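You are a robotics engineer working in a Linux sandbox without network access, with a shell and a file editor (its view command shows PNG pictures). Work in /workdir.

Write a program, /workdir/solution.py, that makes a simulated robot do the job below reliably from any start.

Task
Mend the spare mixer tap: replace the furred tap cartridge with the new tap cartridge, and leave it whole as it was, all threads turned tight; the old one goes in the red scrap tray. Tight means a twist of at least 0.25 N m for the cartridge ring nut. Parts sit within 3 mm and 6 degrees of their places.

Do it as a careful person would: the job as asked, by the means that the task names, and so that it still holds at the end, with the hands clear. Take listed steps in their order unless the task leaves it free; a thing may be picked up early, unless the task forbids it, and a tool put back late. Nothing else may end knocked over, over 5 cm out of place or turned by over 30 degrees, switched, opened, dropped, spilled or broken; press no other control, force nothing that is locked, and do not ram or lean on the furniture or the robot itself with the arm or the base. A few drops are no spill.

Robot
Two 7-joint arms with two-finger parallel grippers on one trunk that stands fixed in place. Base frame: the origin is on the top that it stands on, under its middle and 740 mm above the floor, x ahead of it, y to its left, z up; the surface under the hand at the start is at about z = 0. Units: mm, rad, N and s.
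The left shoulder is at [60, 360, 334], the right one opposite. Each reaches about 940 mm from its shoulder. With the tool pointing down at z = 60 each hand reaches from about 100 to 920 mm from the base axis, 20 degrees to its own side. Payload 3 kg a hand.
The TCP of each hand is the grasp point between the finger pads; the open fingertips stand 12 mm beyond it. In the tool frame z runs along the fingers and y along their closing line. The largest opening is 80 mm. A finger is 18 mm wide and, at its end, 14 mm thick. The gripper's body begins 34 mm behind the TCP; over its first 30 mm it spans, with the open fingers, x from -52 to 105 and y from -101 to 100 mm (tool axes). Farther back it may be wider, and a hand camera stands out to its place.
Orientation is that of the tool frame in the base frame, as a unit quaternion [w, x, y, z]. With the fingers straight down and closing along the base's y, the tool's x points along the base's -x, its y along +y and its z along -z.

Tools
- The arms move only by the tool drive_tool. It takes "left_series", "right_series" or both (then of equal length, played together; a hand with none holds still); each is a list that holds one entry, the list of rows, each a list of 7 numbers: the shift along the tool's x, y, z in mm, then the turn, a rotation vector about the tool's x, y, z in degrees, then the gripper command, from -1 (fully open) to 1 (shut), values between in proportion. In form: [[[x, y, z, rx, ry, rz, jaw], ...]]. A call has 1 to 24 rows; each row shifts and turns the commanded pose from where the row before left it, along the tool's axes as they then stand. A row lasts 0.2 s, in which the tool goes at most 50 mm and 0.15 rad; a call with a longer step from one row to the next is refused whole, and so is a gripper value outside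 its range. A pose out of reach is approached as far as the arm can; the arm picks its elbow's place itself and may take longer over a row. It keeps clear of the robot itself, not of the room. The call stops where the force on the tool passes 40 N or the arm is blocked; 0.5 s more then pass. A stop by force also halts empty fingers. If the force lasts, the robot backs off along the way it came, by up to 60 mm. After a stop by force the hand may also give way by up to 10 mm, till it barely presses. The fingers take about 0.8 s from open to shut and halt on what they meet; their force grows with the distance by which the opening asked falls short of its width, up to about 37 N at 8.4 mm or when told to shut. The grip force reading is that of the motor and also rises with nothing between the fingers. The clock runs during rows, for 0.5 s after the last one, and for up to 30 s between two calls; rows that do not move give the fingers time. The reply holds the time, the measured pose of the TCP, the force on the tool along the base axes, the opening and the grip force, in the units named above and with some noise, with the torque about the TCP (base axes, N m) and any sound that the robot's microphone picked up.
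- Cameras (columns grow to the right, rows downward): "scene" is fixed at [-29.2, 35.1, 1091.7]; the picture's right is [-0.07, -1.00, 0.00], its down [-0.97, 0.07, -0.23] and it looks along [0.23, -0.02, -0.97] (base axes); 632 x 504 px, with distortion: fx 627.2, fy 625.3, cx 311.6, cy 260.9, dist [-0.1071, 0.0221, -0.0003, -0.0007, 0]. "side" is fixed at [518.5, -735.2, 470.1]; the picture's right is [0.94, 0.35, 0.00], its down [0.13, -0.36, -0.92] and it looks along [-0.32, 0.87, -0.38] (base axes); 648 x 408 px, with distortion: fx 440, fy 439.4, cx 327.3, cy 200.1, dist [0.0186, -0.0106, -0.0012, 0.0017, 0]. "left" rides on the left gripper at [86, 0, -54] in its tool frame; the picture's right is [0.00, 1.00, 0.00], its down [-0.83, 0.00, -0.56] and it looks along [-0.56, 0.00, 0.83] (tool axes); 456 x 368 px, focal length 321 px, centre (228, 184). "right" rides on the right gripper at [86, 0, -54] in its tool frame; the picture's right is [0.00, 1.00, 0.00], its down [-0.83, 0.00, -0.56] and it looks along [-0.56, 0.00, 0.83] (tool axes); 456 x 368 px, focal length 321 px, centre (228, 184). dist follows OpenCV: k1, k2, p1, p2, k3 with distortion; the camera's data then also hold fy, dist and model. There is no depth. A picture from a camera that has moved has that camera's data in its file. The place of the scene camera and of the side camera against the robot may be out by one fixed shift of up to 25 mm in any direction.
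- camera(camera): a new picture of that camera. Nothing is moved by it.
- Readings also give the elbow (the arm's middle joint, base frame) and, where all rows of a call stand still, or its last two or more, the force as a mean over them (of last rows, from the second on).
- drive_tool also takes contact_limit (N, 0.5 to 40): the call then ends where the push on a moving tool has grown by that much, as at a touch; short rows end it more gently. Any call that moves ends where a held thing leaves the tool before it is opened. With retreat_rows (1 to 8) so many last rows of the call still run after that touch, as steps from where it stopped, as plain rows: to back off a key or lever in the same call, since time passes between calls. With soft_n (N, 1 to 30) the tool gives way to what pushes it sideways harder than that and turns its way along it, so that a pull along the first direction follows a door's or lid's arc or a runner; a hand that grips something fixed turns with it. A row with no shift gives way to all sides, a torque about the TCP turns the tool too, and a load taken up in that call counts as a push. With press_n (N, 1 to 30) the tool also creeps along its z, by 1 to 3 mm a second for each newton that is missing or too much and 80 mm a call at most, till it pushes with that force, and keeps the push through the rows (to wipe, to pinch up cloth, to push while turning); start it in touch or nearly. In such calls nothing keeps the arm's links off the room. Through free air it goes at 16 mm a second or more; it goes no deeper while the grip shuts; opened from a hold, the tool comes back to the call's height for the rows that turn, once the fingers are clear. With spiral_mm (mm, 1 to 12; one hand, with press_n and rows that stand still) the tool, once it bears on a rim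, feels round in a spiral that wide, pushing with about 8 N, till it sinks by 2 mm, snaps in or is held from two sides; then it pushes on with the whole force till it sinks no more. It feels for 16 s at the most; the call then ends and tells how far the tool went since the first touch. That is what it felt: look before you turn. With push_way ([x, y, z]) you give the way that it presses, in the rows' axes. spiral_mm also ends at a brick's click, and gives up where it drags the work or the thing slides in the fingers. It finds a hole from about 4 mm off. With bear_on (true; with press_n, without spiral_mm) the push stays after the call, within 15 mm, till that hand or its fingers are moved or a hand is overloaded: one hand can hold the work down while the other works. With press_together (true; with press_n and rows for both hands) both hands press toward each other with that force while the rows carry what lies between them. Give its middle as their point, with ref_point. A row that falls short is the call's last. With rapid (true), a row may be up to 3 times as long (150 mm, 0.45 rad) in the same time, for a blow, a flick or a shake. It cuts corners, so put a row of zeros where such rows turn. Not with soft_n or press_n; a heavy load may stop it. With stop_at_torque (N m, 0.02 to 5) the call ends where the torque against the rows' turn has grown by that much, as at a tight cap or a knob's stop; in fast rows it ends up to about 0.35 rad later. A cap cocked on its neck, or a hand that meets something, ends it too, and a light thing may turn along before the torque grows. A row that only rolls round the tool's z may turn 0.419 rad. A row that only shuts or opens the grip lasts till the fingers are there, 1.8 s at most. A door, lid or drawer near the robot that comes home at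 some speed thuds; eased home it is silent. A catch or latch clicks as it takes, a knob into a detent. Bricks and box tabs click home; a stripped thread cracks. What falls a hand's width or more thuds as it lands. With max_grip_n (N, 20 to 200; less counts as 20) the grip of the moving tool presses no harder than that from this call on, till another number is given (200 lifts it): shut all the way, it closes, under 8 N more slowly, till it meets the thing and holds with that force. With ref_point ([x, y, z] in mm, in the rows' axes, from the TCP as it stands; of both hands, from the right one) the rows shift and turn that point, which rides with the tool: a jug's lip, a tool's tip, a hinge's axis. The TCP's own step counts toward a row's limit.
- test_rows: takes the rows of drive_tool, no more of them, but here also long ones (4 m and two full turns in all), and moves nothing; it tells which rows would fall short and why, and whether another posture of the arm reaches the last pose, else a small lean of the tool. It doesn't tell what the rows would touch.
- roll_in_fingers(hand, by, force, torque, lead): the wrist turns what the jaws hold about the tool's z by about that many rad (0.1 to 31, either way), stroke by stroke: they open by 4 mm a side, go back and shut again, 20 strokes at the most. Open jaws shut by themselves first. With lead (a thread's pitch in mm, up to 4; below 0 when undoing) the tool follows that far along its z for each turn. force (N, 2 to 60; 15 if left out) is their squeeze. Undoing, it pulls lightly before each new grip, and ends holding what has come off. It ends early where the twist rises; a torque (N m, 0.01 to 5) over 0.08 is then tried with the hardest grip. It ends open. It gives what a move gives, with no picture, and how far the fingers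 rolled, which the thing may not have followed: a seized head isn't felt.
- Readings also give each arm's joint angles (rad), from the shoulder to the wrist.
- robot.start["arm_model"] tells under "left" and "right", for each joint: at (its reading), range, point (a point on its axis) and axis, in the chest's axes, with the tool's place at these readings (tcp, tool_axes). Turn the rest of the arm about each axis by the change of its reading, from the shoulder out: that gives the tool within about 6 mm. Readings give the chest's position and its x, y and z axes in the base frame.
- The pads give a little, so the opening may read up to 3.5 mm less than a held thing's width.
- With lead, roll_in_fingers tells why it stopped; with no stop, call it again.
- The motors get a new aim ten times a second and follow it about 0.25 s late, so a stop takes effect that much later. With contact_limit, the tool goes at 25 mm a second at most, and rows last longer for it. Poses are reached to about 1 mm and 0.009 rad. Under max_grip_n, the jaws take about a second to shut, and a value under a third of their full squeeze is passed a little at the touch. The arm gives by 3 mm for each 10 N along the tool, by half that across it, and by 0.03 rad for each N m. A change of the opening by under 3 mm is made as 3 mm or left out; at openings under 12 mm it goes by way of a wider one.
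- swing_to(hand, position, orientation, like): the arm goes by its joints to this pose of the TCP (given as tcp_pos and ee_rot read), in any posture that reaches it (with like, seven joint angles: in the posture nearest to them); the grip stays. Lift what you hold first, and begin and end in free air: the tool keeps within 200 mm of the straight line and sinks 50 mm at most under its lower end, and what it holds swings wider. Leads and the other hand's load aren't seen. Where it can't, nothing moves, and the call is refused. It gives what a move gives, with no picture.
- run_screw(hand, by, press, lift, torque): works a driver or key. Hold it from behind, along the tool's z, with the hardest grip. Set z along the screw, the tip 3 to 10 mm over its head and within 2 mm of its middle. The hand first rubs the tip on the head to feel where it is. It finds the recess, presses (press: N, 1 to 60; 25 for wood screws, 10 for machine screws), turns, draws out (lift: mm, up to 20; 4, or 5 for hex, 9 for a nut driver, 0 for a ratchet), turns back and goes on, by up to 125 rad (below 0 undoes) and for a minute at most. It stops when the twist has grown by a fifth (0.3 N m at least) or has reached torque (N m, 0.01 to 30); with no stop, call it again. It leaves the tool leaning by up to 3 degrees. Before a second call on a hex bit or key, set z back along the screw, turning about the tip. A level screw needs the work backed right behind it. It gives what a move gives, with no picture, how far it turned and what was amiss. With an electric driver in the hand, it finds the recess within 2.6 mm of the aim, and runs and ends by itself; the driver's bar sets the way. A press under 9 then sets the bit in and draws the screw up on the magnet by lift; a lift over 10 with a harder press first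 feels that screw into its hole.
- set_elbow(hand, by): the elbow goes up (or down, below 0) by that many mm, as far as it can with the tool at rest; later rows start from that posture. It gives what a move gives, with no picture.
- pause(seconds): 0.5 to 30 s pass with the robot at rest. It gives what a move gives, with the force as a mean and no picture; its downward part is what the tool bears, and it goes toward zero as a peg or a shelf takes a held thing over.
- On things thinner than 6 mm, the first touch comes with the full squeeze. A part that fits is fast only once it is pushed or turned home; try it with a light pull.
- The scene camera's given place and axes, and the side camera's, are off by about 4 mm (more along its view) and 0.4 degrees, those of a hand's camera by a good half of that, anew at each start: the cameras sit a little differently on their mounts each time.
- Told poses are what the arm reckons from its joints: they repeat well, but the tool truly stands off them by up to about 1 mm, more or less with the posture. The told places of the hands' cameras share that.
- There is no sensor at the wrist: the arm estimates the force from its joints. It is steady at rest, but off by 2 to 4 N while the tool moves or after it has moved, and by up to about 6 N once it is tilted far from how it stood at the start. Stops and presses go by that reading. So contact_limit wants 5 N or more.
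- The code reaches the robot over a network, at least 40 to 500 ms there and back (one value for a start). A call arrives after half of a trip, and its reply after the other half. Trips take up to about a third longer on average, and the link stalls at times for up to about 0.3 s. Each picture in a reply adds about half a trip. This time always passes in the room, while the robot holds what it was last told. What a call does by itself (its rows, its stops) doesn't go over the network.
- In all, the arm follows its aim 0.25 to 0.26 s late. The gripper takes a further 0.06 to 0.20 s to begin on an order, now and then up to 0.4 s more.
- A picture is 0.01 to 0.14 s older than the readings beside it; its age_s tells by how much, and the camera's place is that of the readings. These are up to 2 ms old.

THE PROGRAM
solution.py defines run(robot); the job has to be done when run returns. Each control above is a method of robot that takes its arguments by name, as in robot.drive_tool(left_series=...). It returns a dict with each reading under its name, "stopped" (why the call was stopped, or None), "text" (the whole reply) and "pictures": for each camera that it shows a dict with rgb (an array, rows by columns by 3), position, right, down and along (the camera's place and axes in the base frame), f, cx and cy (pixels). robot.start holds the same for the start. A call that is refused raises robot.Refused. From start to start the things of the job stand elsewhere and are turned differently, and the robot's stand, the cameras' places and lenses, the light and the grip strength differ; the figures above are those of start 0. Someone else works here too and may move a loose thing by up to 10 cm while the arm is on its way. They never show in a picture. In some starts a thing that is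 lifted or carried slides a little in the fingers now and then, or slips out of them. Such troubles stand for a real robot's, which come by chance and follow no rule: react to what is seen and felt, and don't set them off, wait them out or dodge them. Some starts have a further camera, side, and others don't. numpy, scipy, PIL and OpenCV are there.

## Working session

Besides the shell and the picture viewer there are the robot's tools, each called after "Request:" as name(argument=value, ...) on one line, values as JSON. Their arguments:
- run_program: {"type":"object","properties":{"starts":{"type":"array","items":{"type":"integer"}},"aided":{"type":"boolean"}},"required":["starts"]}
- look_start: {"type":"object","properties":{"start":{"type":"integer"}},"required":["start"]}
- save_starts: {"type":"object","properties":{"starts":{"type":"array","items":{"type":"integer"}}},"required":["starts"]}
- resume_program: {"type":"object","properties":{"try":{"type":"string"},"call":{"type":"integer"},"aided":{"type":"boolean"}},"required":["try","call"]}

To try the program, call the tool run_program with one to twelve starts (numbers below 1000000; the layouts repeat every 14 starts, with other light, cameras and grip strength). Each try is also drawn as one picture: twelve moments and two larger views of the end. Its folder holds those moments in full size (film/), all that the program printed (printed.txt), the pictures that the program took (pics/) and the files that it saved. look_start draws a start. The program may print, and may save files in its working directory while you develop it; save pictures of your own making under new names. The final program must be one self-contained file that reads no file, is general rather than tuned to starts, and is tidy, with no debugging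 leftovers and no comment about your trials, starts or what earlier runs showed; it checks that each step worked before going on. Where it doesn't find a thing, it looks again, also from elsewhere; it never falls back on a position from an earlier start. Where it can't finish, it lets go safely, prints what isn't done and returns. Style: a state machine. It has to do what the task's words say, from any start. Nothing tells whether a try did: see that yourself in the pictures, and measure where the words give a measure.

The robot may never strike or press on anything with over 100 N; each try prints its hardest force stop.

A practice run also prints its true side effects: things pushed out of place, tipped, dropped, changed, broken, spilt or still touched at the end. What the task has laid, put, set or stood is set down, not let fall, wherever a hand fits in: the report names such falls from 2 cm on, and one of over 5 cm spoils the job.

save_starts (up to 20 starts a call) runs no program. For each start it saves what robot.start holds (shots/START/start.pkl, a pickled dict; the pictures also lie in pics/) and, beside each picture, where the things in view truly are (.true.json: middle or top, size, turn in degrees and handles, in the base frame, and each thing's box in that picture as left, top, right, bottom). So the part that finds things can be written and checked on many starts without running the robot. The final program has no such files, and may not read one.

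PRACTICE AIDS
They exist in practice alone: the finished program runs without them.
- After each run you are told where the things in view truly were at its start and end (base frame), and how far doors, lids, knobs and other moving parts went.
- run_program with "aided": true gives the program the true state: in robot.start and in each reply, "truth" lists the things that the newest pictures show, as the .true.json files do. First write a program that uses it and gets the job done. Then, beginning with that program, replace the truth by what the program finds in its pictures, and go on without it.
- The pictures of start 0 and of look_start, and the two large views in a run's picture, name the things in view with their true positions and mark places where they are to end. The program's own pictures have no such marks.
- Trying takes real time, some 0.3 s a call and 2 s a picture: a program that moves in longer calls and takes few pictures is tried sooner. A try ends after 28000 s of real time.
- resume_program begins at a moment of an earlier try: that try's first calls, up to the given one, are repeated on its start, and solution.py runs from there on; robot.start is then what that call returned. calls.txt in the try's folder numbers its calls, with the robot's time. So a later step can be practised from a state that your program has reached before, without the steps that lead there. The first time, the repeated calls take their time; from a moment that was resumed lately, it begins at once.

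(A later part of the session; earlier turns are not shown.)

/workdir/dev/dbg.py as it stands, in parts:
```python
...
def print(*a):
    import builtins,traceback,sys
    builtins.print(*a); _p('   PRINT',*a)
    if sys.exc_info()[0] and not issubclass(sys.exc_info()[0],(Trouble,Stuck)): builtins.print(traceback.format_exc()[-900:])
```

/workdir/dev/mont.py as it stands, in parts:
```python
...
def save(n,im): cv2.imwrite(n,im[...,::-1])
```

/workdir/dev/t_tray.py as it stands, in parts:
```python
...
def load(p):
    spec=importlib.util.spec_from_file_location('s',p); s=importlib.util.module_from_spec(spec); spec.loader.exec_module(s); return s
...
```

```bash
cd /workdir && wc -l solution.py && awk '/DROPPED/{f=1} f' runs/106_start358/dbg.txt | awk '/SCRAP/{g=1} g' | sed -E 's/new ta [^|]*\| //; s/cartri [^|]*\| //; s/mixer  [^|]*\| //' | cut -c1-170 | head -150
```

```text
2017 solution.py
194 t318 SCRAP old cartridge right
  196 drive r t320 [331.6 -62.9  64.1] 91.5 0.0 F[-0.2 -1.  -2.4] Mz-0.09 o33.1 g31 q3 -0.1  
  197 drive r t322 [ 299.1 -217.4   64.1] 136.4 15.8 F[ 1.  -0.2  0.3] Mz0.18 o0.0 g19 q3 0.5 stopped in row 8 (right hand): the held thing left the tool; 
   PRINT scrap: the part has slipped
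197 t322 RECOVER old cartridge right
  198 drive r t323 [ 299.2 -217.4   64.1] 136.2 15.9 F[ 1.1 -0.2  0.3] Mz0.18 o0.0 g22 q3 0.5  
   PRINT Looking for the old cartridge.
  199 drive r t325 [ 299.2 -217.4   64. ] 136.2 15.9 F[ 1.1 -0.2  0.3] Mz0.18 o40.0 g0 q3 0.5  
  200 drive r t326 [ 304.9 -223.4   92.9] 136.2 15.9 F[-0.6  0.3 -0.7] Mz0.07 o40.0 g0 q3 0.5  
  201 drive r t328 [ 304.8 -222.8  132.9] 136.2 15.9 F[ 0.  -0.2 -0.7] Mz-0.07 o40.0 g0 q3 0.4  
201 t328 SEARCH old cartridge right
  202 drive r t330 [ 304.8 -222.8  132.9] 136.2 15.9 F[ 0.  -0.2 -0.7] Mz-0.07 o80.0 g0 q3 0.4  
  204 drive r t333 [ 267.  -236.6  182.6] 29.9 -15.2 F[ 1.4 -0.4  0.8] Mz0.06 o80.0 g0 q3 0.9  
  205 set_e r t335 [ 267.8 -236.8  182.5] 30.0 -15.1 F[ 1.8 -1.4  1.1] Mz-0.08 o80.0 g0 q3 0.3  
  206 pic right ['look_at', 'search'] furred [316, -180, 17] -148 90
    206 guesses  [([331.0, -210.0, 21.0], 90), ([333.0, -209.0, 17.0], 90)] share 0.36
  207 drive r t338 [ 267.8 -236.7  182.6] 30.0 -15.1 F[ 1.8 -1.3  1.1] Mz-0.08 o80.0 g0 q3 0.3  
  209 drive r t342 [ 337.5 -211.2  104.8] 135.1 0.0 F[ 1.5 -1.7 -0.1] Mz0.14 o80.0 g0 q3 0.6  
  210 pic right ['look_at', 'confirm'] furred [316, -180, 17] -148 90
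    210 confirm  old cartridge [ 333.4 -209.3   17.3] h-127 t90 share 0.30
210 t342 FETCH old cartridge right
  211 drive r t347 [ 337.4 -211.2  104.8] 135.0 -0.0 F[ 1.6 -1.8 -0.1] Mz0.15 o69.0 g0 q3 0.6  
  213 drive r t348 [ 322.9 -192.8  104.9] 121.9 -0.1 F[ 0.8 -0.9  0. ] Mz0.19 o69.0 g0 q3 0.7  
  214 pic right ['see_again', 'g'] furred [316, -180, 17] -148 90
    214 see_again True old cartridge [ 333.4 -209.3   17.3] h-127 t90 share 0.51
  215 drive r t352 [ 322.8 -192.5   45.1] 122.1 -0.1 F[-0.4 -0.1  0.3] Mz-0.01 o69.0 g0 q3 0.3  
  216 pic right ['see_again', 'g'] furred [316, -180, 17] -148 90
    216 see_again True old cartridge [ 334.3 -210.    17.3] h-127 t90 share 0.34
  217 drive r t354 [ 323.3 -193.3   17.3] 122.5 -0.1 F[ 1.2 -1.2  0.5] Mz0.06 o69.0 g0 q3 0.0  
  218 drive r t366 [ 323.5 -193.2   17.4] 122.5 0.1 F[ 0.6 -1.   0.2] Mz0.06 o36.5 g31 q3 0.0  
  219 drive r t368 [ 323.  -193.7   56.8] 122.5 0.1 F[ 0.3 -1.1 -2.2] Mz-0.02 o36.5 g31 q3 0.5  
  220 pic right ['lift', 'fetch'] furred [316, -180, 57] -147 90
    220 see_held  [19.1 -0.7 -2.6] up 95.2 share 0.21
220 t368 SCRAP old cartridge right
  222 drive r t372 [ 252.8 -252.    65.9] 29.1 -20.0 F[ 1.8  1.7 -0.3] Mz0.1 o0.0 g25 q3 0.4  
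   PRINT scrap: the part has slipped
222 t372 RECOVER old cartridge right
  223 drive r t373 [ 253.  -252.    65.9] 29.3 -20.0 F[ 1.9  1.7 -0.1] Mz0.1 o0.0 g25 q3 0.4  
   PRINT Looking for the old cartridge.
  224 drive r t374 [ 253.  -252.    65.8] 29.3 -20.0 F[ 1.9  1.7 -0.1] Mz0.1 o40.0 g0 q3 0.4  
  225 drive r t376 [ 262.2 -247.6   94.4] 29.3 -20.0 F[0.9 0.3 0.4] Mz-0.01 o40.0 g0 q3 0.4  
  226 drive r t378 [ 261.6 -247.3  134.6] 29.3 -20.0 F[2.8 0.1 1.7] Mz-0.09 o40.0 g0 q3 0.4  
226 t378 SEARCH old cartridge right
  227 drive r t379 [ 261.7 -247.3  134.5] 29.3 -20.0 F[2.9 0.1 1.6] Mz-0.08 o80.0 g0 q3 0.4  
  229 drive r t381 [ 260.2 -249.1  186.2] 30.2 -30.0 F[ 2.1 -0.1  0.5] Mz0.12 o80.0 g0 q3 0.3  
  230 pic right ['look_at', 'search'] furred [300, -191, 17] -75 90
    230 guesses  [] share -0.06
  232 drive r t385 [ 474.7 -432.5  429.3] -9.9 -0.1 F[ 0.5 -0.7  0.2] Mz0.02 o80.0 g0 q3 0.0  
  233 drive r t387 [ 473.7 -434.5  430.1] -9.9 -0.1 F[ 0.7 -0.7 -0.4] Mz0.05 o80.0 g0 q3 0.0  
  234 drive r t388 [ 473.1 -432.2  430. ] -9.9 -0.1 F[ 0.7 -0.6 -1.9] Mz-0.02 o80.0 g0 q3 0.0  
  235 swing r t389 [ 474.1 -432.5  430. ] -9.9 -0.1 F[ 0.8  0.6 -1. ] Mz0.01 o80.0 g0 q3 0.0  
  236 pic scene ['places_to_search', 'search'] furred [300, -191, 17] -75 90
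  237 drive r t390 [ 474.  -432.5  430.1] -9.9 -0.1 F[ 0.6  0.6 -0.8] Mz0.01 o80.0 g0 q3 0.0  
  239 drive r t393 [ 292.6 -196.3  183. ] 30.0 -14.9 F[1.1 0.2 1.6] Mz0.02 o80.0 g0 q3 0.4  
  240 pic right ['look_at', 'search'] furred [300, -191, 17] -75 90
    240 guesses  [([331.0, -183.0, 17.0], 90)] share 0.16
  241 drive r t395 [ 292.7 -196.3  183. ] 29.9 -14.9 F[1.  0.2 0.3] Mz0.01 o80.0 g0 q3 0.4  
  243 drive r t398 [ 312.9 -187.1  104.8] 105.3 -15.1 F[ 0.5 -0.1 -0.3] Mz-0.01 o80.0 g0 q3 0.4  
  244 drive r t399 [ 314.9 -188.7  105.2] 104.5 -15.0 F[ 1.4  0.5 -0.9] Mz0.08 o80.0 g0 q3 0.4  
  245 drive r t400 [ 313.4 -187.9  105. ] 105.1 -15.0 F[-1.   0.  -1.5] Mz0.02 o80.0 g0 q3 0.4  
  246 pic right ['look_at', 'confirm'] furred [300, -191, 17] -75 90
    246 confirm  old cartridge [ 331.4 -183.5   17.3] h-67 t90 share 0.40
246 t400 FETCH old cartridge right
  247 drive r t405 [ 313.5 -187.9  105. ] 105.1 -15.0 F[-1.   0.  -1.4] Mz0.02 o69.0 g0 q3 0.4  
  249 drive r t409 [ 329.3 -183.9  102.7] 14.4 -11.8 F[ 0.5 -1.5  0.8] Mz0.2 o69.0 g0 q3 0.4  
  250 pic right ['see_again', 'g'] furred [300, -191, 17] -75 90
    250 see_again True old cartridge [ 331.6 -183.1   17.3] h-67 t90 share 0.43
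  251 drive r t412 [ 317.5 -186.9   44.1] 14.5 -11.8 F[ 1.   0.4 -0.3] Mz-0.03 o69.0 g0 q3 0.3  
  252 pic right ['see_again', 'g'] furred [300, -191, 17] -75 90
    252 see_again True old cartridge [ 331.6 -183.5   17.3] h-67 t90 share 0.39
  253 drive r t414 [ 316.  -187.6   35.3] 14.5 -11.8 F[ 1.4 -0.7  0.4] Mz0.11 o69.0 g0 q3 0.3 stopped in row 3 (right hand): the force on the tool changed 
   PRINT fetch: something is in the way of the old cartridge
253 t414 RECOVER old cartridge right
  254 drive r t415 [ 315.9 -187.6   35.4] 14.5 -11.8 F[ 1.6 -0.6 -0.1] Mz0.1 o69.0 g0 q3 0.3  
  255 drive r t416 [ 315.9 -187.6   35.6] 14.9 -11.9 F[ 0.3 -0.1  0.5] Mz0.08 o80.0 g0 q3 0.3  
  256 drive r t418 [ 321.1 -185.7   65.1] 14.9 -11.9 F[ 2.4  0.3 -0.8] Mz-0.08 o80.0 g0 q3 0.3  
  257 drive r t420 [ 321.4 -185.8  104.4] 14.9 -11.9 F[ 0.3 -0.6  0. ] Mz0.02 o80.0 g0 q3 0.4  
257 t420 FETCH old cartridge right
  258 drive r t421 [ 321.4 -185.8  104.3] 14.9 -11.9 F[ 0.4 -0.6  0.1] Mz0.02 o69.0 g0 q3 0.4  
  260 drive r t426 [ 311.7 -188.7  104.4] -164.6 -0.0 F[ 0.7 -0.9 -0.7] Mz-0.08 o69.0 g0 q3 -0.1  
  261 pic right ['see_again', 'g'] furred [300, -191, 17] -75 90
    261 see_again True old cartridge [ 332.1 -183.1   17.3] h-67 t90 share 0.48
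  262 drive r t430 [ 312.4 -188.7   44.2] -164.9 0.1 F[ 0.5  0.6 -1.4] Mz0.07 o69.0 g0 q3 -0.0  
  263 drive r t431 [ 312.7 -187.6   45.4] -165.4 -0.0 F[ 1.9  0.1 -1.7] Mz0.2 o69.0 g0 q3 -0.0  
  264 pic right ['see_again', 'g'] furred [300, -191, 17] -75 90
    264 see_again True old cartridge [ 332.1 -183.2   17.3] h-67 t90 share 0.37
  265 drive r t433 [ 313.7 -187.3   37.2] -165.5 -0.0 F[1.3 0.  0.2] Mz-0.02 o69.0 g0 q3 0.0 stopped in row 3 (right hand): the force on the tool changed 
   PRINT fetch: something is in the way of the old cartridge
265 t433 RECOVER old cartridge right
  266 drive r t434 [ 312.9 -188.    37.2] -165.5 0.2 F[ 0.2  0.1 -0.8] Mz0.11 o69.0 g0 q3 0.0  
  267 drive r t435 [ 312.8 -188.    37.2] -165.5 0.2 F[-0.7  0.4 -1.8] Mz0.11 o80.0 g0 q3 0.0  
  268 drive r t437 [ 312.4 -188.2   67.3] -165.5 0.1 F[ 1.  -0.2 -0.7] Mz0.05 o80.0 g0 q3 -0.2  
  269 drive r t439 [ 313.  -188.2  106.9] -165.5 0.2 F[ 1.3 -0.2 -0.6] Mz-0.07 o80.0 g0 q3 -0.2  
269 t439 FETCH old cartridge right
  270 drive r t440 [ 313.  -188.2  106.9] -165.5 0.2 F[ 1.3 -0.3 -0.5] Mz-0.07 o69.0 g0 q3 -0.2  
  272 drive r t445 [ 312.2 -189.   104.8] 14.5 0.1 F[ 1.4 -1.2 -0.1] Mz0.07 o69.0 g0 q3 0.4  
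  273 pic right ['see_again', 'g'] furred [300, -191, 17] -75 90
    273 see_again True old cartridge [ 331.5 -183.    17.3] h-67 t90 share 0.41
  274 drive r t449 [ 311.2 -188.9   45.3] 14.8 0.0 F[ 1.2  0.  -0.7] Mz0.01 o69.0 g0 q3 0.1  
  275 drive r t450 [ 312.3 -188.5   45. ] 14.8 0.0 F[ 0.7  1.1 -1.5] Mz0.01 o69.0 g0 q3 0.1  
  276 pic right ['see_again', 'g'] furred [300, -191, 17] -75 90
    276 see_again True old cartridge [ 331.1 -183.5   17.3] h-67 t90 share 0.40
  277 drive r t452 [ 311.6 -188.    37.2] 14.8 -0.1 F[-1.2 -0.6  3.5] Mz0.06 o68.7 g0 q3 0.0 stopped in row 3 (right hand): the force on the tool changed 
   PRINT fetch: something is in the way of the old cartridge
277 t452 RECOVER old cartridge right
  278 drive r t453 [ 311.7 -187.9   37.3] 14.8 -0.1 F[-1.4 -0.6  3.1] Mz0.06 o68.7 g0 q3 0.0  
  279 drive r t454 [ 311.5 -187.8   37.2] 14.8 -0.1 F[-0.  -0.4 -0. ] Mz0.04 o80.0 g0 q3 0.0  
  280 drive r t456 [ 312.2 -188.9   67.1] 14.8 -0.2 F[ 0.6 -0.8 -0.9] Mz0.04 o80.0 g0 q3 0.4  
  281 drive r t458 [ 312.6 -188.6  107.2] 14.8 -0.2 F[-0.5 -0.2 -0.4] Mz-0.06 o80.0 g0 q3 0.4  
281 t458 FETCH old cartridge right
  282 drive r t459 [ 312.1 -188.3  107. ] 14.8 -0.2 F[-0.2 -0.6 -0.9] Mz-0.12 o69.0 g0 q3 0.4  
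  284 drive r t464 [ 329.7 -184.6  105.3] -165.2 12.4 F[ 0.2 -0.2  0. ] Mz0.04 o69.0 g0 q3 -0.2  
  285 drive r t465 [ 330.  -184.4  103.1] -165.4 11.9 F[0.7 0.6 0.6] Mz-0.01 o69.0 g0 q3 -0.2  
  286 pic right ['see_again', 'g'] furred [300, -191, 17] -75 90
    286 see_again True old cartridge [ 332.1 -183.1   17.3] h-66 t90 share 0.46
  287 drive r t469 [ 318.6 -187.    44.7] -165.0 11.8 F[ 2.1 -0.3 -0.6] Mz0.11 o69.0 g0 q3 -0.1  
  288 pic right ['see_again', 'g'] furred [300, -191, 17] -75 90
    288 see_again True old cartridge [ 332.1 -183.    17.3] h-66 t90 share 0.40
  289 drive r t471 [ 317.4 -187.2   34.9] -165.0 11.8 F[1.2 0.5 0. ] Mz0.1 o69.0 g0 q3 -0.1 stopped in row 3 (right hand): the force on the tool changed 
   PRINT fetch: something is in the way of the old cartridge
289 t471 RECOVER old cartridge right
  290 drive r t472 [ 317.3 -187.2   35.1] -165.0 11.8 F[1.2 0.5 0.1] Mz0.1 o69.0 g0 q3 -0.1  
  291 drive r t473 [ 317.3 -187.2   35.1] -165.0 11.8 F[1.2 0.5 0.1] Mz0.1 o80.0 g0 q3 -0.1  
  292 drive r t474 [ 322.5 -185.7   64.5] -165.0 11.8 F[ 1.8 -0.4 -0.9] Mz0.05 o80.0 g0 q3 -0.1  
  293 drive r t476 [ 322.3 -185.6  104.3] -165.0 11.8 F[ 1.8 -0.5  0.5] Mz-0.06 o80.0 g0 q3 -0.1  
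293 t476 FETCH old cartridge right
  294 drive r t478 [ 322.3 -185.6  104.3] -165.0 11.8 F[ 1.9 -0.6  0.5] Mz-0.07 o69.0 g0 q3 -0.1  
  296 drive r t483 [ 312.3 -187.9  104.1] 14.9 0.2 F[ 0.1 -0.5 -1.6] Mz0.0 o69.0 g0 q3 0.5  
  297 pic right ['see_again', 'g'] furred [300, -191, 17] -75 90
    297 see_again True old cartridge [ 331.6 -183.1   17.3] h-67 t90 share 0.42
  298 drive r t487 [ 311.2 -188.8   45. ] 15.1 0.0 F[ 0.1 -0.8 -0.2] Mz0.07 o69.0 g0 q3 0.2  
  299 drive r t488 [ 312.1 -187.8   44.9] 15.1 0.0 F[-0.1  0.5 -1.3] Mz0.05 o69.0 g0 q3 0.2  
  300 pic right ['see_again', 'g'] furred [300, -191, 17] -75 90
    300 see_again True old cartridge [ 331.3 -183.1   17.3] h-67 t90 share 0.41
  301 drive r t489 [ 312.6 -187.3   37.1] 15.1 -0.1 F[ 0.4 -0.6  5.3] Mz0.05 o69.0 g0 q3 0.1 stopped in row 3 (right hand): the force on the tool changed 
   PRINT fetch: something is in the way of the old cartridge
301 t489 RECOVER old cartridge right
  302 drive r t490 [ 312.3 -187.9   37.3] 15.1 0.0 F[-0.1 -0.5  4.3] Mz0.08 o69.0 g0 q3 0.1  
  303 drive r t492 [ 312.4 -187.7   37.4] 15.1 -0.2 F[0.4 0.2 2.8] Mz0.1 o80.0 g0 q3 0.1  
  304 drive r t493 [ 312.5 -187.4   67.3] 15.1 -0.3 F[ 1.5 -1.3 -0.1] Mz0.08 o80.0 g0 q3 0.5  
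  305 drive r t495 [ 311.8 -186.8  107.3] 15.1 -0.2 F[-0.1  0.   0.8] Mz0.08 o80.0 g0 q3 0.7  
305 t495 FETCH old cartridge right
  306 drive r t496 [ 311.9 -186.8  107.2] 15.1 -0.2 F[-0.1  0.   0.7] Mz0.08 o69.0 g0 q3 0.7  
  308 drive r t502 [ 312.2 -187.   107. ] -165.3 0.0 F[ 2.5 -0.9 -1.1] Mz0.03 o69.0 g0 q3 0.0  
  309 drive r t503 [ 311.8 -188.9  105.7] -165.6 0.0 F[ 1.7 -0.7 -0.4] Mz0.18 o69.0 g0 q3 0.0  
  310 pic right ['see_again', 'g'] furred [300, -191, 17] -75 90
    310 see_again True old cartridge [ 332.2 -183.4   17.3] h-67 t90 share 0.48
  311 drive r t507 [ 312.5 -189.9   45.2] -165.6 0.0 F[ 0.7 -0.7  0.1] Mz0.19 o69.0 g0 q3 -0.0  
  312 drive r t508 [ 312.7 -187.9   45.1] -165.6 0.0 F[ 1.1 -1.2 -1.1] Mz0.19 o69.0 g0 q3 -0.0  
  313 pic right ['see_again', 'g'] furred [300, -191, 17] -75 90
```

```bash
cd /workdir && grep -n "def approach" -A28 solution.py; grep -n "def grasps" -A42 solution.py; grep -n "def around" -A7 solution.py; grep -n "^class Block" -A85 solution.py; ls runs/106_start358/pics | grep png | tr '\n' ' '
```

```text
1910:    def approach(self, pose):
1911-        if self.arm.move(pose, step=8, rest=2, contact_limit=12):
1912-            self.arm.barred.append(pose)
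1913-            for part, lie in list(self.lies.items()):
1914-                if part is not self.part and not self.on_tap(part) and apart(lie.foot, pose) < 130:
1915-                    self.lose(part, lie.at(part.middle))
1916-            raise Trouble(f"something is in the way of the {self.part.name}")
1917-        self.arm.settle(0.8)
1918-
1919-    def close_on(self, width):
1920-        self.arm.grip = self.arm.jaws(width + 6, width + 3, width, width - 3, 0, 0)
1921-        if abs(self.arm.grip - width) > 4.5:
1922-            self.lose(self.part, self.arm.pose)
1923-            raise Trouble(f"the fingers closed to {self.arm.grip:.0f} mm, not on the {self.part.name}")
1924-
1925-    def get_clear(self):
1926-        """Draw the held part off the tap, or lift it off the table."""
1927-        arm, lie = self.arm, self.held()
1928-        low = self.part.lowest(lie)
1929-        if apart(lie.foot, self.tap.foot) < 20 and low > 30:
1930-            top = STEM_TOP if self.on_tap(OLD) or self.on_tap(NEW) else MOUTH
1931-            arm.move(raised(arm.pose, max(top + 18 - low, 5)), step=4, rest=1)
1932-        elif low < CARRY_HEIGHT:
1933-            distance = (CARRY_HEIGHT - low) / max(np.cos(np.radians(arm.pose[4])), 0.6)
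1934-            arm.retreat(backed_off(arm.pose, distance), step=10, rest=1)
1935-
1936-    def lift(self):
1937-        self.get_clear()
1938-        self.see_held(self.arm.look())
1779:    def grasps(self, part, lie):
1780-        """Poses that take hold of the part, with its width at each and what speaks against each."""
1781-        axis, floor, slanted = lie.axes[:, 2], part.lowest(lie), 8 < lie.tilt < 172
1782-        if slanted:
1783-            yaws = bearing(axis) + np.array([0.0, 180.0])
1784-        elif part is LEVER:
1785-            yaws = bearing(lie.axes[:, 0]) + (LEVER_TURNS if lie.tilt < 90 else np.array([90, -90, 70, -70, 110, -110]))
1786-        else:
1787-            yaws = np.arange(0, 360, 15.0)
1788-        against = np.zeros(len(yaws))
1789-        if part is LEVER and lie.tilt <= 8:
1790-            against = 1.5 * self.lever_costs
1791-        options = []
1792-        for (rank, (height, width)), (yaw, cost), pitch in product(enumerate(part.grips), zip(yaws, against), PITCHES):
1793-            if pitch and self.on_tap(part) and not slanted:
1794-                continue
1795-            pose = np.r_[lie.at((0, 0, height)), yaw, pitch]
1796-            rise = max(floor + 1 + least_height(pitch) - pose[2], 0)
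1797-            pose = raised(pose, rise)
1798-            if rise > 6 or not straddles(pose, width, part, lie):
1799-                continue
1800-            hold = Hold(part, lie.within(Lie.of_tool(pose)))
1801-            if part is OLD:
1802-                cost += abs(pitch)
1803-            else:
1804-                cost += 1.2 * min(abs(hold.upright_pitch), 25) + 2 * hold.best_pitch()[1]
1805-            options.append((pose, width, cost + 12 * (rank if lie.tilt < 45 else len(part.grips) - 1 - rank)))
1806-        return [np.array(column) for column in zip(*options)]
1807-
1808-    def rough_grasps(self, part, lie, opening):
1809-        """Poses at any yaw that have the part between the fingers, which will turn it as they close."""
1810-        places = lie.at([part.middle, part.halfway])
1811-        poses = [pose_at(place, max(place[2] + rise, part.lowest(lie) + least_height(pitch) + 0.5), yaw, pitch)
1812-                 for place, rise, yaw, pitch in product(places, (0, 6), range(0, 360, 15), (0, -20, -40, 18, 30, 40))
1813-                 if part.lowest(lie) + least_height(pitch) - hang(TIP_CORNERS, pitch) < place[2] - 2]
1814-        poses = [pose for pose in poses if straddles(pose, opening - 9, part, lie)]
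1815-        return np.unique(np.reshape(poses, (-1, 5)), axis=0)
1816-
1817-    def free_places(self):
1818-        """Up to 400 places of free table within the taker's reach, and the room round each."""
1819-        places = GRID[::3, ::3].reshape(-1, 3)
1820-        reach = apart(places, self.taker().shoulder)
1821-        places = places[(places[:, 0] > 80) & (apart(places, self.tap.foot) < 520) & (reach > 320) & (reach < 780)]
669:        def around(place, radius):
670-            return apart(GRID, place) < radius
671-
672-        seen = np.any([shows_table(view) for view in overhead], axis=0)
673-        hidden = [(overhead[0].on_level(overhead[0].project(point(arm.shoulder, z)), 0), 110 + z / 6)
674-                  for arm in self.arms for z in range(0, 420, 30)]
675-        free = np.any([seen, GRID[..., 0] < 0] + [around(*patch) for patch in small + hidden], axis=0)
676-        solid = cv2.morphologyEx((~free).astype(np.uint8), cv2.MORPH_CLOSE, disc(3))
--
1545:    def around(self, part):
1546-        """The things that the hand may come close to when it handles this part."""
1547-        if part in self.lies and not self.on_tap(part):
1548-            return [part.name, "tray"]
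1549-        return ["tap", part.name] + [other.name for other in self.lies if self.on_tap(other)]
1550-
1551-    def place_tap(self, lie):
1552-        tap = self.tap = Lie.standing(lie.foot, 0, lie.heading)
634:class Block:
635-    """An upright box with rounded corners; with no half length and half width, a cylinder."""
636-
637-    def __init__(self, place, height, radius, heading=0.0, half=(0.0, 0.0)):
638-        self.middle, self.height, self.radius = point(place, 0), height, radius
639-        self.axes, self.half = level(heading + np.array([0.0, 90.0])), np.array(half, float)
640-
641-    def corners(self):
642-        ways = level(np.arange(15, 360, 30.0))
643-        rim = self.middle + (np.sign(ways @ self.axes.T) * self.half) @ self.axes + self.radius * ways
644-        return np.vstack([rim, rim + self.height * UP])
645-
646-    def distance(self, points):
647-        aside = np.linalg.norm(np.maximum(abs((points - self.middle) @ self.axes.T) - self.half, 0), axis=-1)
648-        return np.hypot(np.maximum(aside - self.radius, 0), np.maximum(points[..., 2] - self.height, 0))
649-
650-
651-class Room:
652-    """What the hands must keep clear of."""
653-
654-    def __init__(self):
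655-        self.to_wall = np.zeros(GRID.shape[:2])
656-        self.to_clutter = np.zeros((len(LAYERS), *GRID.shape[:2]))
657-        self.things = {}        # name: blocks
658-        self.arms = []
659-
660-    def columns(self):
661-        return MAST + [(point(arm.shoulder, 0), point(arm.shoulder, z), radius)
662-                       for arm in self.arms for z, radius in ((70, 82), (334, 60))]
663-
664-    def map(self, overhead, close, small):
665-        """Map the large things and the walls. Space is free where a view shows the table through it."""
666-        def shows_table(view, z=0.0):
667-            return ndimage.binary_erosion(view.from_above(view.table, GRID + z * UP) > 0.5, iterations=1 + int(z / 100))
668-
669-        def around(place, radius):
670-            return apart(GRID, place) < radius
671-
672-        seen = np.any([shows_table(view) for view in overhead], axis=0)
673-        hidden = [(overhead[0].on_level(overhead[0].project(point(arm.shoulder, z)), 0), 110 + z / 6)
674-                  for arm in self.arms for z in range(0, 420, 30)]
675-        free = np.any([seen, GRID[..., 0] < 0] + [around(*patch) for patch in small + hidden], axis=0)
676-        solid = cv2.morphologyEx((~free).astype(np.uint8), cv2.MORPH_CLOSE, disc(3))
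677-        large = cv2.dilate(cv2.morphologyEx(solid, cv2.MORPH_OPEN, disc(90 / CELL)), disc(44 / CELL)) & solid
678-        bare = np.any([shows_table(view) for view in close], axis=0)
679-        footing = cv2.morphologyEx(large & ~bare, cv2.MORPH_OPEN, disc(9))
680-        large = ndimage.binary_propagation(footing, mask=large)     # with no footing, it was only hidden from above
681-        empty = [np.any([~large] + [shows_table(view, z) for view in overhead + close], axis=0) for z in LAYERS]
682-        self.to_clutter = ndimage.distance_transform_edt(empty, sampling=(LAYERS[1], CELL, CELL))
683-
684-        for view in close:
685-            seen |= shows_table(view) & around(view.origin, 1.3 * view.origin[2])
686-        inside = cv2.morphologyEx(seen.astype(np.uint8), cv2.MORPH_OPEN, disc(6)).astype(bool)
687-        for arm in self.arms:
688-            inside |= around(arm.shoulder, 170) | around(arm.home, 140)
689-        hull = cv2.convexHull(np.argwhere(inside)[:, ::-1].astype(np.int32))
690-        self.to_wall = ndimage.distance_transform_edt(cv2.fillConvexPoly(np.zeros_like(solid), hull, 1)) * CELL - 20
691-
692-    def clearance(self, centres, radii, mover=None, ignore=()):
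693-        """How far each of these balls is from the nearest obstacle, the table apart."""
694-        z = centres[..., 2]
695-        cells = np.array([z / LAYERS[1], *np.moveaxis((centres - GRID[0, 0])[..., :2] / CELL, -1, 0)])
696-        gap = np.hypot(ndimage.map_coordinates(self.to_clutter, cells, order=1, mode="nearest"),
697-                       np.maximum(z - LAYERS[-1], 0)) + MARGIN * ("margin" in ignore)
698-        gap = np.minimum(gap, ndimage.map_coordinates(self.to_wall, cells[1:], order=1, mode="nearest"))
699-        for name, blocks in self.things.items():
700-            for block in () if name in ignore else blocks:
701-                gap = np.minimum(gap, block.distance(centres))
702-        limbs = [limb for arm in self.arms if arm is not mover and "arms" not in ignore for limb in arm.limbs()]
703-        for a, b, radius in () if "robot" in ignore else self.columns() + limbs:
704-            gap = np.minimum(gap, distance_to_segment(centres, np.array(a, float), np.array(b, float)) - radius)
705-        return gap - radii
706-
707-
708-class Arm:
709-    """One arm: its reach, its way round obstacles, and the calls that move it."""
710-
711-    UPPER, FORE, WRIST_BACK, WRIST_ASIDE = 326.6, 392.8, 207.0, 88.0
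712-    SPAN = (196.0, 702.0)       # least and greatest distance from the shoulder to the wrist
713-    ROOMY, TIGHT = 16.0, 3.0    # the clearance wanted on the way, and the least at a grasp
714-
715-    def __init__(self, robot, side, room):
716-        self.robot, self.side, self.room = robot, side, room
717-        self.reply = robot.start
718-        self.shoulder = np.array([60.0, 360.0 if side == "left" else -360.0, 334.0])
719-        self.twist_middle = 45.0 if side == "right" else -45.0
000_left.png 000_right.png 000_scene.png 000_side.png 017_scene.png 019_right.png 022_right.png 023_scene.png 027_right.png 033_right.png 036_right.png 043_right.png 046_right.png 050_right.png 051_scene.png 065_right.png 070_right.png 075_right.png 084_right.png 168_right.png 175_right.png 181_right.png 187_right.png 193_right.png 207_right.png 212_right.png 217_right.png 220_right.png 224_right.png 237_right.png 242_right.png 246_right.png 248_right.png 253_right.png 263_right.png 270_scene.png 274_right.png 280_right.png 284_right.png 287_right.png 296_right.png 299_right.png 309_right.png 312_right.png 323_right.png 325_right.png 334_right.png 338_right.png 348_right.png 351_right.png 361_right.png 363_right.png 375_right.png 379_right.png 388_right.png 391_right.png 395_right.png 398_right.png 401_right.png 403_right.png 409_right.png 
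```

```bash
cd /workdir && python3 - <<'E'
from PIL import Image, ImageDraw
names=['207','212','217','220','224','237','242','246','253','263','274','280','379','388','391','395','398','401','403','409']
import os
ims=[]
for n in names:
    p=f'runs/106_start358/pics/{n}_right.png'
    im=Image.open(p).convert('RGB').resize((365,294))
    ImageDraw.Draw(im).text((5,5),n,fill=(255,255,0)); ims.append(im)
w,h=ims[0].size
M=Image.new('RGB',(w*5,h*4))
for i,im in enumerate(ims): M.paste(im,((i%5)*w,(i//5)*h))
M.save('dev/m358.png')
E
python3 - <<'E'
import pickle
with open('/workdir/runs/106_start358/log.pkl','rb') as o:
    last=None
    while True:
        try: r=pickle.load(o)
        except EOFError: break
        t=[(t['centre'][:2],t['yaw']) for t in r['truth'] or [] if t['name']=='red scrap tray']
        c=[(t['centre'],t['tilt']) for t in r['truth'] or [] if t['name'].startswith('furred')]
        if r['n']>160 and (t,c)!=last: print(r['n'],r['stack'][1:3],t,c); last=(t,c)
E
```

```text
165 ['lift', 'fetch'] [] [([259.0, 241.0, 146.0], 0)]
178 ['look_at', 'search'] [([255.0, -260.0], -90.0)] [([332.0, -47.0, 17.0], 90)]
194 ['lift', 'fetch'] [([255.0, -260.0], -90.0)] [([332.0, -47.0, 57.0], 90)]
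206 ['look_at', 'search'] [([255.0, -260.0], -90.0)] [([316.0, -180.0, 17.0], 90)]
220 ['lift', 'fetch'] [([295.0, -271.0], -57.0)] [([316.0, -180.0, 57.0], 90)]
230 ['look_at', 'search'] [([218.0, -158.0], -144.0)] [([300.0, -191.0, 17.0], 90)]
236 ['places_to_search', 'search'] [] [([300.0, -191.0, 17.0], 90)]
240 ['look_at', 'search'] [([218.0, -158.0], -144.0)] [([300.0, -191.0, 17.0], 90)]
261 ['see_again', 'g'] [([217.0, -158.0], -144.0)] [([300.0, -191.0, 17.0], 90)]
286 ['see_again', 'g'] [([217.0, -157.0], -143.0)] [([300.0, -191.0, 17.0], 90)]
297 ['see_again', 'g'] [([216.0, -157.0], -143.0)] [([300.0, -191.0, 17.0], 90)]
310 ['see_again', 'g'] [([214.0, -154.0], -142.0)] [([300.0, -191.0, 17.0], 90)]
322 ['see_again', 'g'] [([214.0, -154.0], -141.0)] [([300.0, -191.0, 17.0], 90)]
335 ['see_again', 'g'] [([213.0, -154.0], -141.0)] [([300.0, -191.0, 17.0], 90)]
348 ['see_again', 'g'] [([211.0, -154.0], -141.0)] [([300.0, -191.0, 17.0], 90)]
354 ['lift', 'fetch'] [([211.0, -154.0], -141.0)] [([300.0, -192.0, 57.0], 90)]
357 ['scrap', 'g'] [([211.0, -154.0], -141.0)] [([266.0, -246.0, 70.0], 75)]
360 ['scrap', 'g'] [([211.0, -154.0], -141.0)] [([216.0, -155.0, 65.0], 85)]
362 ['touch_down', 'scrap'] [([211.0, -154.0], -141.0)] [([215.0, -154.0, 65.0], 85)]
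368 ['scrap', 'g'] [([211.0, -154.0], -141.0)] [([216.0, -155.0, 21.0], 90)]
```

View /workdir/dev/m358.png

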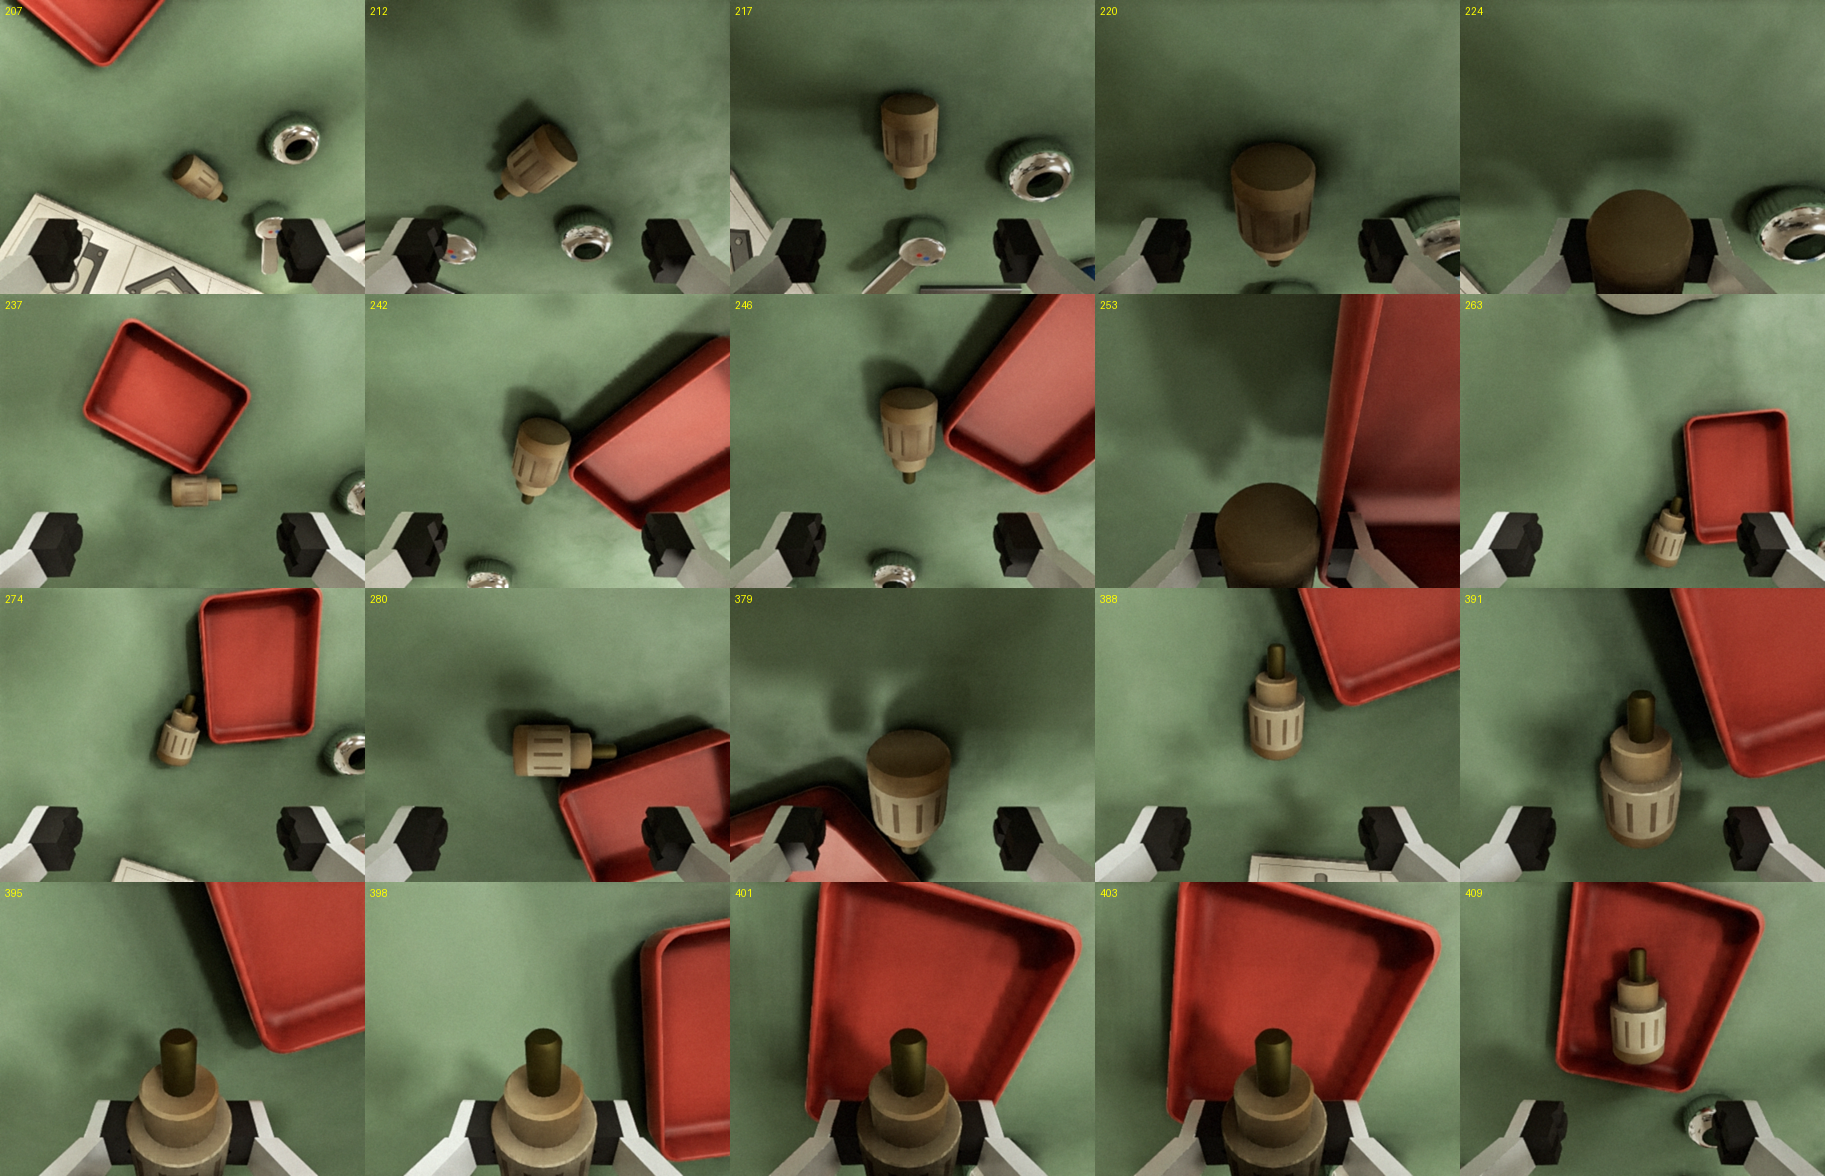

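```bash
cd /workdir && grep -n "    def clearance(self, poses" -B2 -A52 solution.py; grep -n "^def straddles" -B14 -A14 solution.py; grep -n "    def guesses" -A42 solution.py
```

```text
803-                (elbow, wrist, 70), (wrist, palm, 70), (palm - 70 * axes[:, 1], palm + 70 * axes[:, 1], 60)]
804-
805:    def clearance(self, poses, ignore=(), opening=None):
806-        """The clearance of the hand, its load and the forearm at each pose; below 0 if out of reach."""
807-        half = (self.opening if opening is None else opening) / 2
808-        fingers = [(0, sign * (half + out), z, radius) for sign in (-1, 1)
809-                   for out, z, radius in ((8, 2, 11), (11, -12, 13), (14, -26, 15))]
810-        balls = np.vstack([HAND, fingers, self.load])
811-        elbow, wrist, reach = self.joints(poses)
812-        centres = poses[..., None, :3] + balls[:, :3] @ np.swapaxes(tool_axes(poses), -1, -2)
813-        inward = level(bearing(wrist - self.shoulder) + 2 * self.twist_middle)
814-        forearm = wrist[..., None, :] + FOREARM[:, :2] @ np.stack([unit(elbow - wrist), inward], axis=-2)
815-        gaps = self.room.clearance(np.concatenate([centres, forearm], axis=-2), np.r_[balls[:, 3], FOREARM[:, 2]],
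816-                                   self, ignore)
817-        over_table = poses[..., 2] - hang(BODY_CORNERS, poses[..., 4])
818-        return np.where(reach < 0, reach - 100, np.minimum(gaps.min(axis=-1), over_table))
819-
820-    # Planning.
821-
822-    def cost(self, poses, back, ignore=(), opening=None):
823-        """What speaks against each pose, come to from so far back: little room, a folded arm, a twisted wrist."""
824-        way = np.stack([backed_off(poses, distance) for distance in np.linspace(0, back, 3 if back else 1)])
825-        room = self.clearance(way, ignore, opening).min(axis=0)
826-        strain = np.maximum(30 - self.joints(poses)[2], 0) + abs(self.polar(poses)[..., 3]) / 20
827-        for pose in self.barred:
828-            strain += 50 * (apart(poses, pose) + abs(wrap(poses[..., 3:] - pose[3:])).sum(axis=-1) < 70)
829-        return np.where(room > self.TIGHT, strain - np.minimum(room, 40) / 2 - np.minimum(room, 15) + 35, np.inf)
830-
831-    def routes(self, goal):
832-        """Free ways to the goal, the lowest first; each is a list of legs, each an array of poses."""
833-        a, b = self.polar(self.pose), self.polar(goal)
834-        ends = self.clearance(np.array([self.pose, goal]))
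835-        wanted = min(self.ROOMY, ends.min() - 1)
836-        share = np.linspace(0, 1, 21)[:, None]
837-        early, late = np.clip(2.5 * share, 0, 1), np.clip(2.5 * share - 1.5, 0, 1)
838-        turns = [(share, share), (early, early), (late, late)]
839-        if abs(a[4] - b[4]) > 20:
840-            turns += [(early, late), (late, early)]
841-        low, high = sorted((a[2], b[2]))
842-        rises = (0, 25, 55, 90, 140, 200, 270, 340, -90, -180)
843-        heights = [None] + [high + rise for rise in rises if high + rise >= low]
844-        for height, bulge, turn in product(heights, (0, 60, -60, 140, -140), turns):
845-            across = a + (b - a) * np.hstack([share, share, share, *turn])
846-            across[:, 1] += bulge * np.sin(np.pi * share[:, 0])
847-            if height is not None:
848-                across[:, 2] = height
849-            legs = [np.linspace(a, across[0], 9), across, np.linspace(across[-1], b, 9)]
850-            legs = [self.unpolar(leg) for leg in legs if np.ptp(leg, axis=0).max() > 0.01]
851-            way = np.vstack([goal, *legs])
852-            away = np.minimum(*(np.linalg.norm((way - end)[:, :3], axis=1) for end in (self.pose, goal)))
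853-            if (self.clearance(way) >= np.maximum(wanted, np.minimum(away / 8 - 8, 7))).all():
854-                yield legs
855-
856-    def series(self, poses, openings=None):
857-        poses = np.vstack([self.pose, poses])
614-FOREARM = np.array([(0, 0, 56), (0, 78, 54), (75, 80, 45), (145, 50, 48), (215, 0, 58)], float)
615-
616-
617-def hang(corners, pitch):
618-    """How far the lowest of these corners of the hand is under the TCP."""
619-    pitch = np.radians(pitch)
620-    return (np.stack([np.sin(pitch), np.cos(pitch)], axis=-1) @ corners.T).max(axis=-1)
621-
622-
623-def least_height(pitch):
624-    """How low over a level surface the TCP may go."""
625-    return max(hang(TIP_CORNERS, pitch), hang(BODY_CORNERS, pitch) + 4.5)
626-
627-
628:def straddles(pose, width, part, lie):
629-    """Tell whether the fingers, at this pose and so wide apart, are clear of the part."""
630-    fingers = lie.local(Lie.of_tool(pose).at(FINGERS + np.sign(FINGERS) * [0, width / 2, 0]))
631-    return not any(solid.holds(fingers).any() for solid in part.solids)
632-
633-
634-class Block:
635-    """An upright box with rounded corners; with no half length and half width, a cylinder."""
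636-
637-    def __init__(self, place, height, radius, heading=0.0, half=(0.0, 0.0)):
638-        self.middle, self.height, self.radius = point(place, 0), height, radius
639-        self.axes, self.half = level(heading + np.array([0.0, 90.0])), np.array(half, float)
640-
641-    def corners(self):
642-        ways = level(np.arange(15, 360, 30.0))
1718:    def guesses(self, part, view, place):
1719-        """The lies that this picture suggests for the part round the place, the likeliest first."""
1720-        spots = self.strange_spots(view, place, 190)
1721-        spots = [spot for spot in spots if view.project(spot)[1] < 0.8 * len(view.rgb)][:5]
1722-        spots += [place] * all(apart(spot, place) > 20 for spot in spots)
1723-        plain = self.unexplained(view)
1724-        fits = [search(part.solids, part.rests(spot, self.surface(spot)), plain, 20, FLAT) for spot in spots]
1725-        lies = [found.lie for found in sorted(fits, key=lambda found: -found.share) if found.share > GLIMPSED]
1726-        lies = [lie for lie in lies if self.losses_at(lie.at(part.middle), 12) < 3][:3]
1727-        seated = self.see_on_tap(part, view) if apart(place, self.tap.foot) < 150 else None
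1728-        return [seated] * (seated is not None) + lies
1729-
1730-    def confirm(self, part, guess, first):
1731-        """Look at a guess closely from another side. Returns the part's lie, if both pictures show it."""
1732-        place = guess.at(part.middle)
1733-        second = self.look_at(place, 175, first)
1734-        if second is None:
1735-            return None
1736-        if place[2] > 65:
1737-            return self.see_on_tap(part, second)
1738-        views = [self.unexplained(view) for view in (first, second)]
1739-        self.close_views[10:] = self.close_views[10:][-4:] + views
1740-        found = search(part.solids, part.rests(place, self.surface(place)), views[1], 12, FLAT)
1741-        if self.arm is self.worker:     # only its camera is measured well enough for two views to agree
1742-            flat, free = (best_of(fit(part.solids, lie, views, leeway) for lie in (guess, found.lie))
1743-                          for leeway in (FLAT, FREE))
1744-            found = free if free.gain > 1.25 * flat.gain else flat
1745-        column, row = np.maximum(second.project(found.lie.at(part.middle)).astype(int) - 25, 0)
1746-        blue = second.blue[row:row + 50, column:column + 50].sum() > 375
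1747-        return found.lie if found.share > GLIMPSED and blue == (part is NEW) else None
1748-
1749-    # Choosing poses.
1750-
1751-    def yaw_window(self, z, most, opening):
1752-        """With the hand over the tap: the widest range of yaw, up to the given one, that it has at this height."""
1753-        arm = self.worker
1754-        yaws = bearing(self.tap.foot - arm.shoulder) + arm.twist_middle + np.arange(-140, 141, 5.0)
1755-        poses = poses_over(self.tap.foot, z, yaws)
1756-        room = np.minimum(arm.clearance(poses, ["tap"] + [part.name for part in (LEVER, NUT, OLD, NEW)], opening), 45)
1757-        steps = most // 5
1758-        while steps > 5:
1759-            least = np.lib.stride_tricks.sliding_window_view(room, steps + 1).min(axis=1)
1760-            first = np.argmax(least - abs(np.arange(len(least)) - len(least) / 2) / 10)
```

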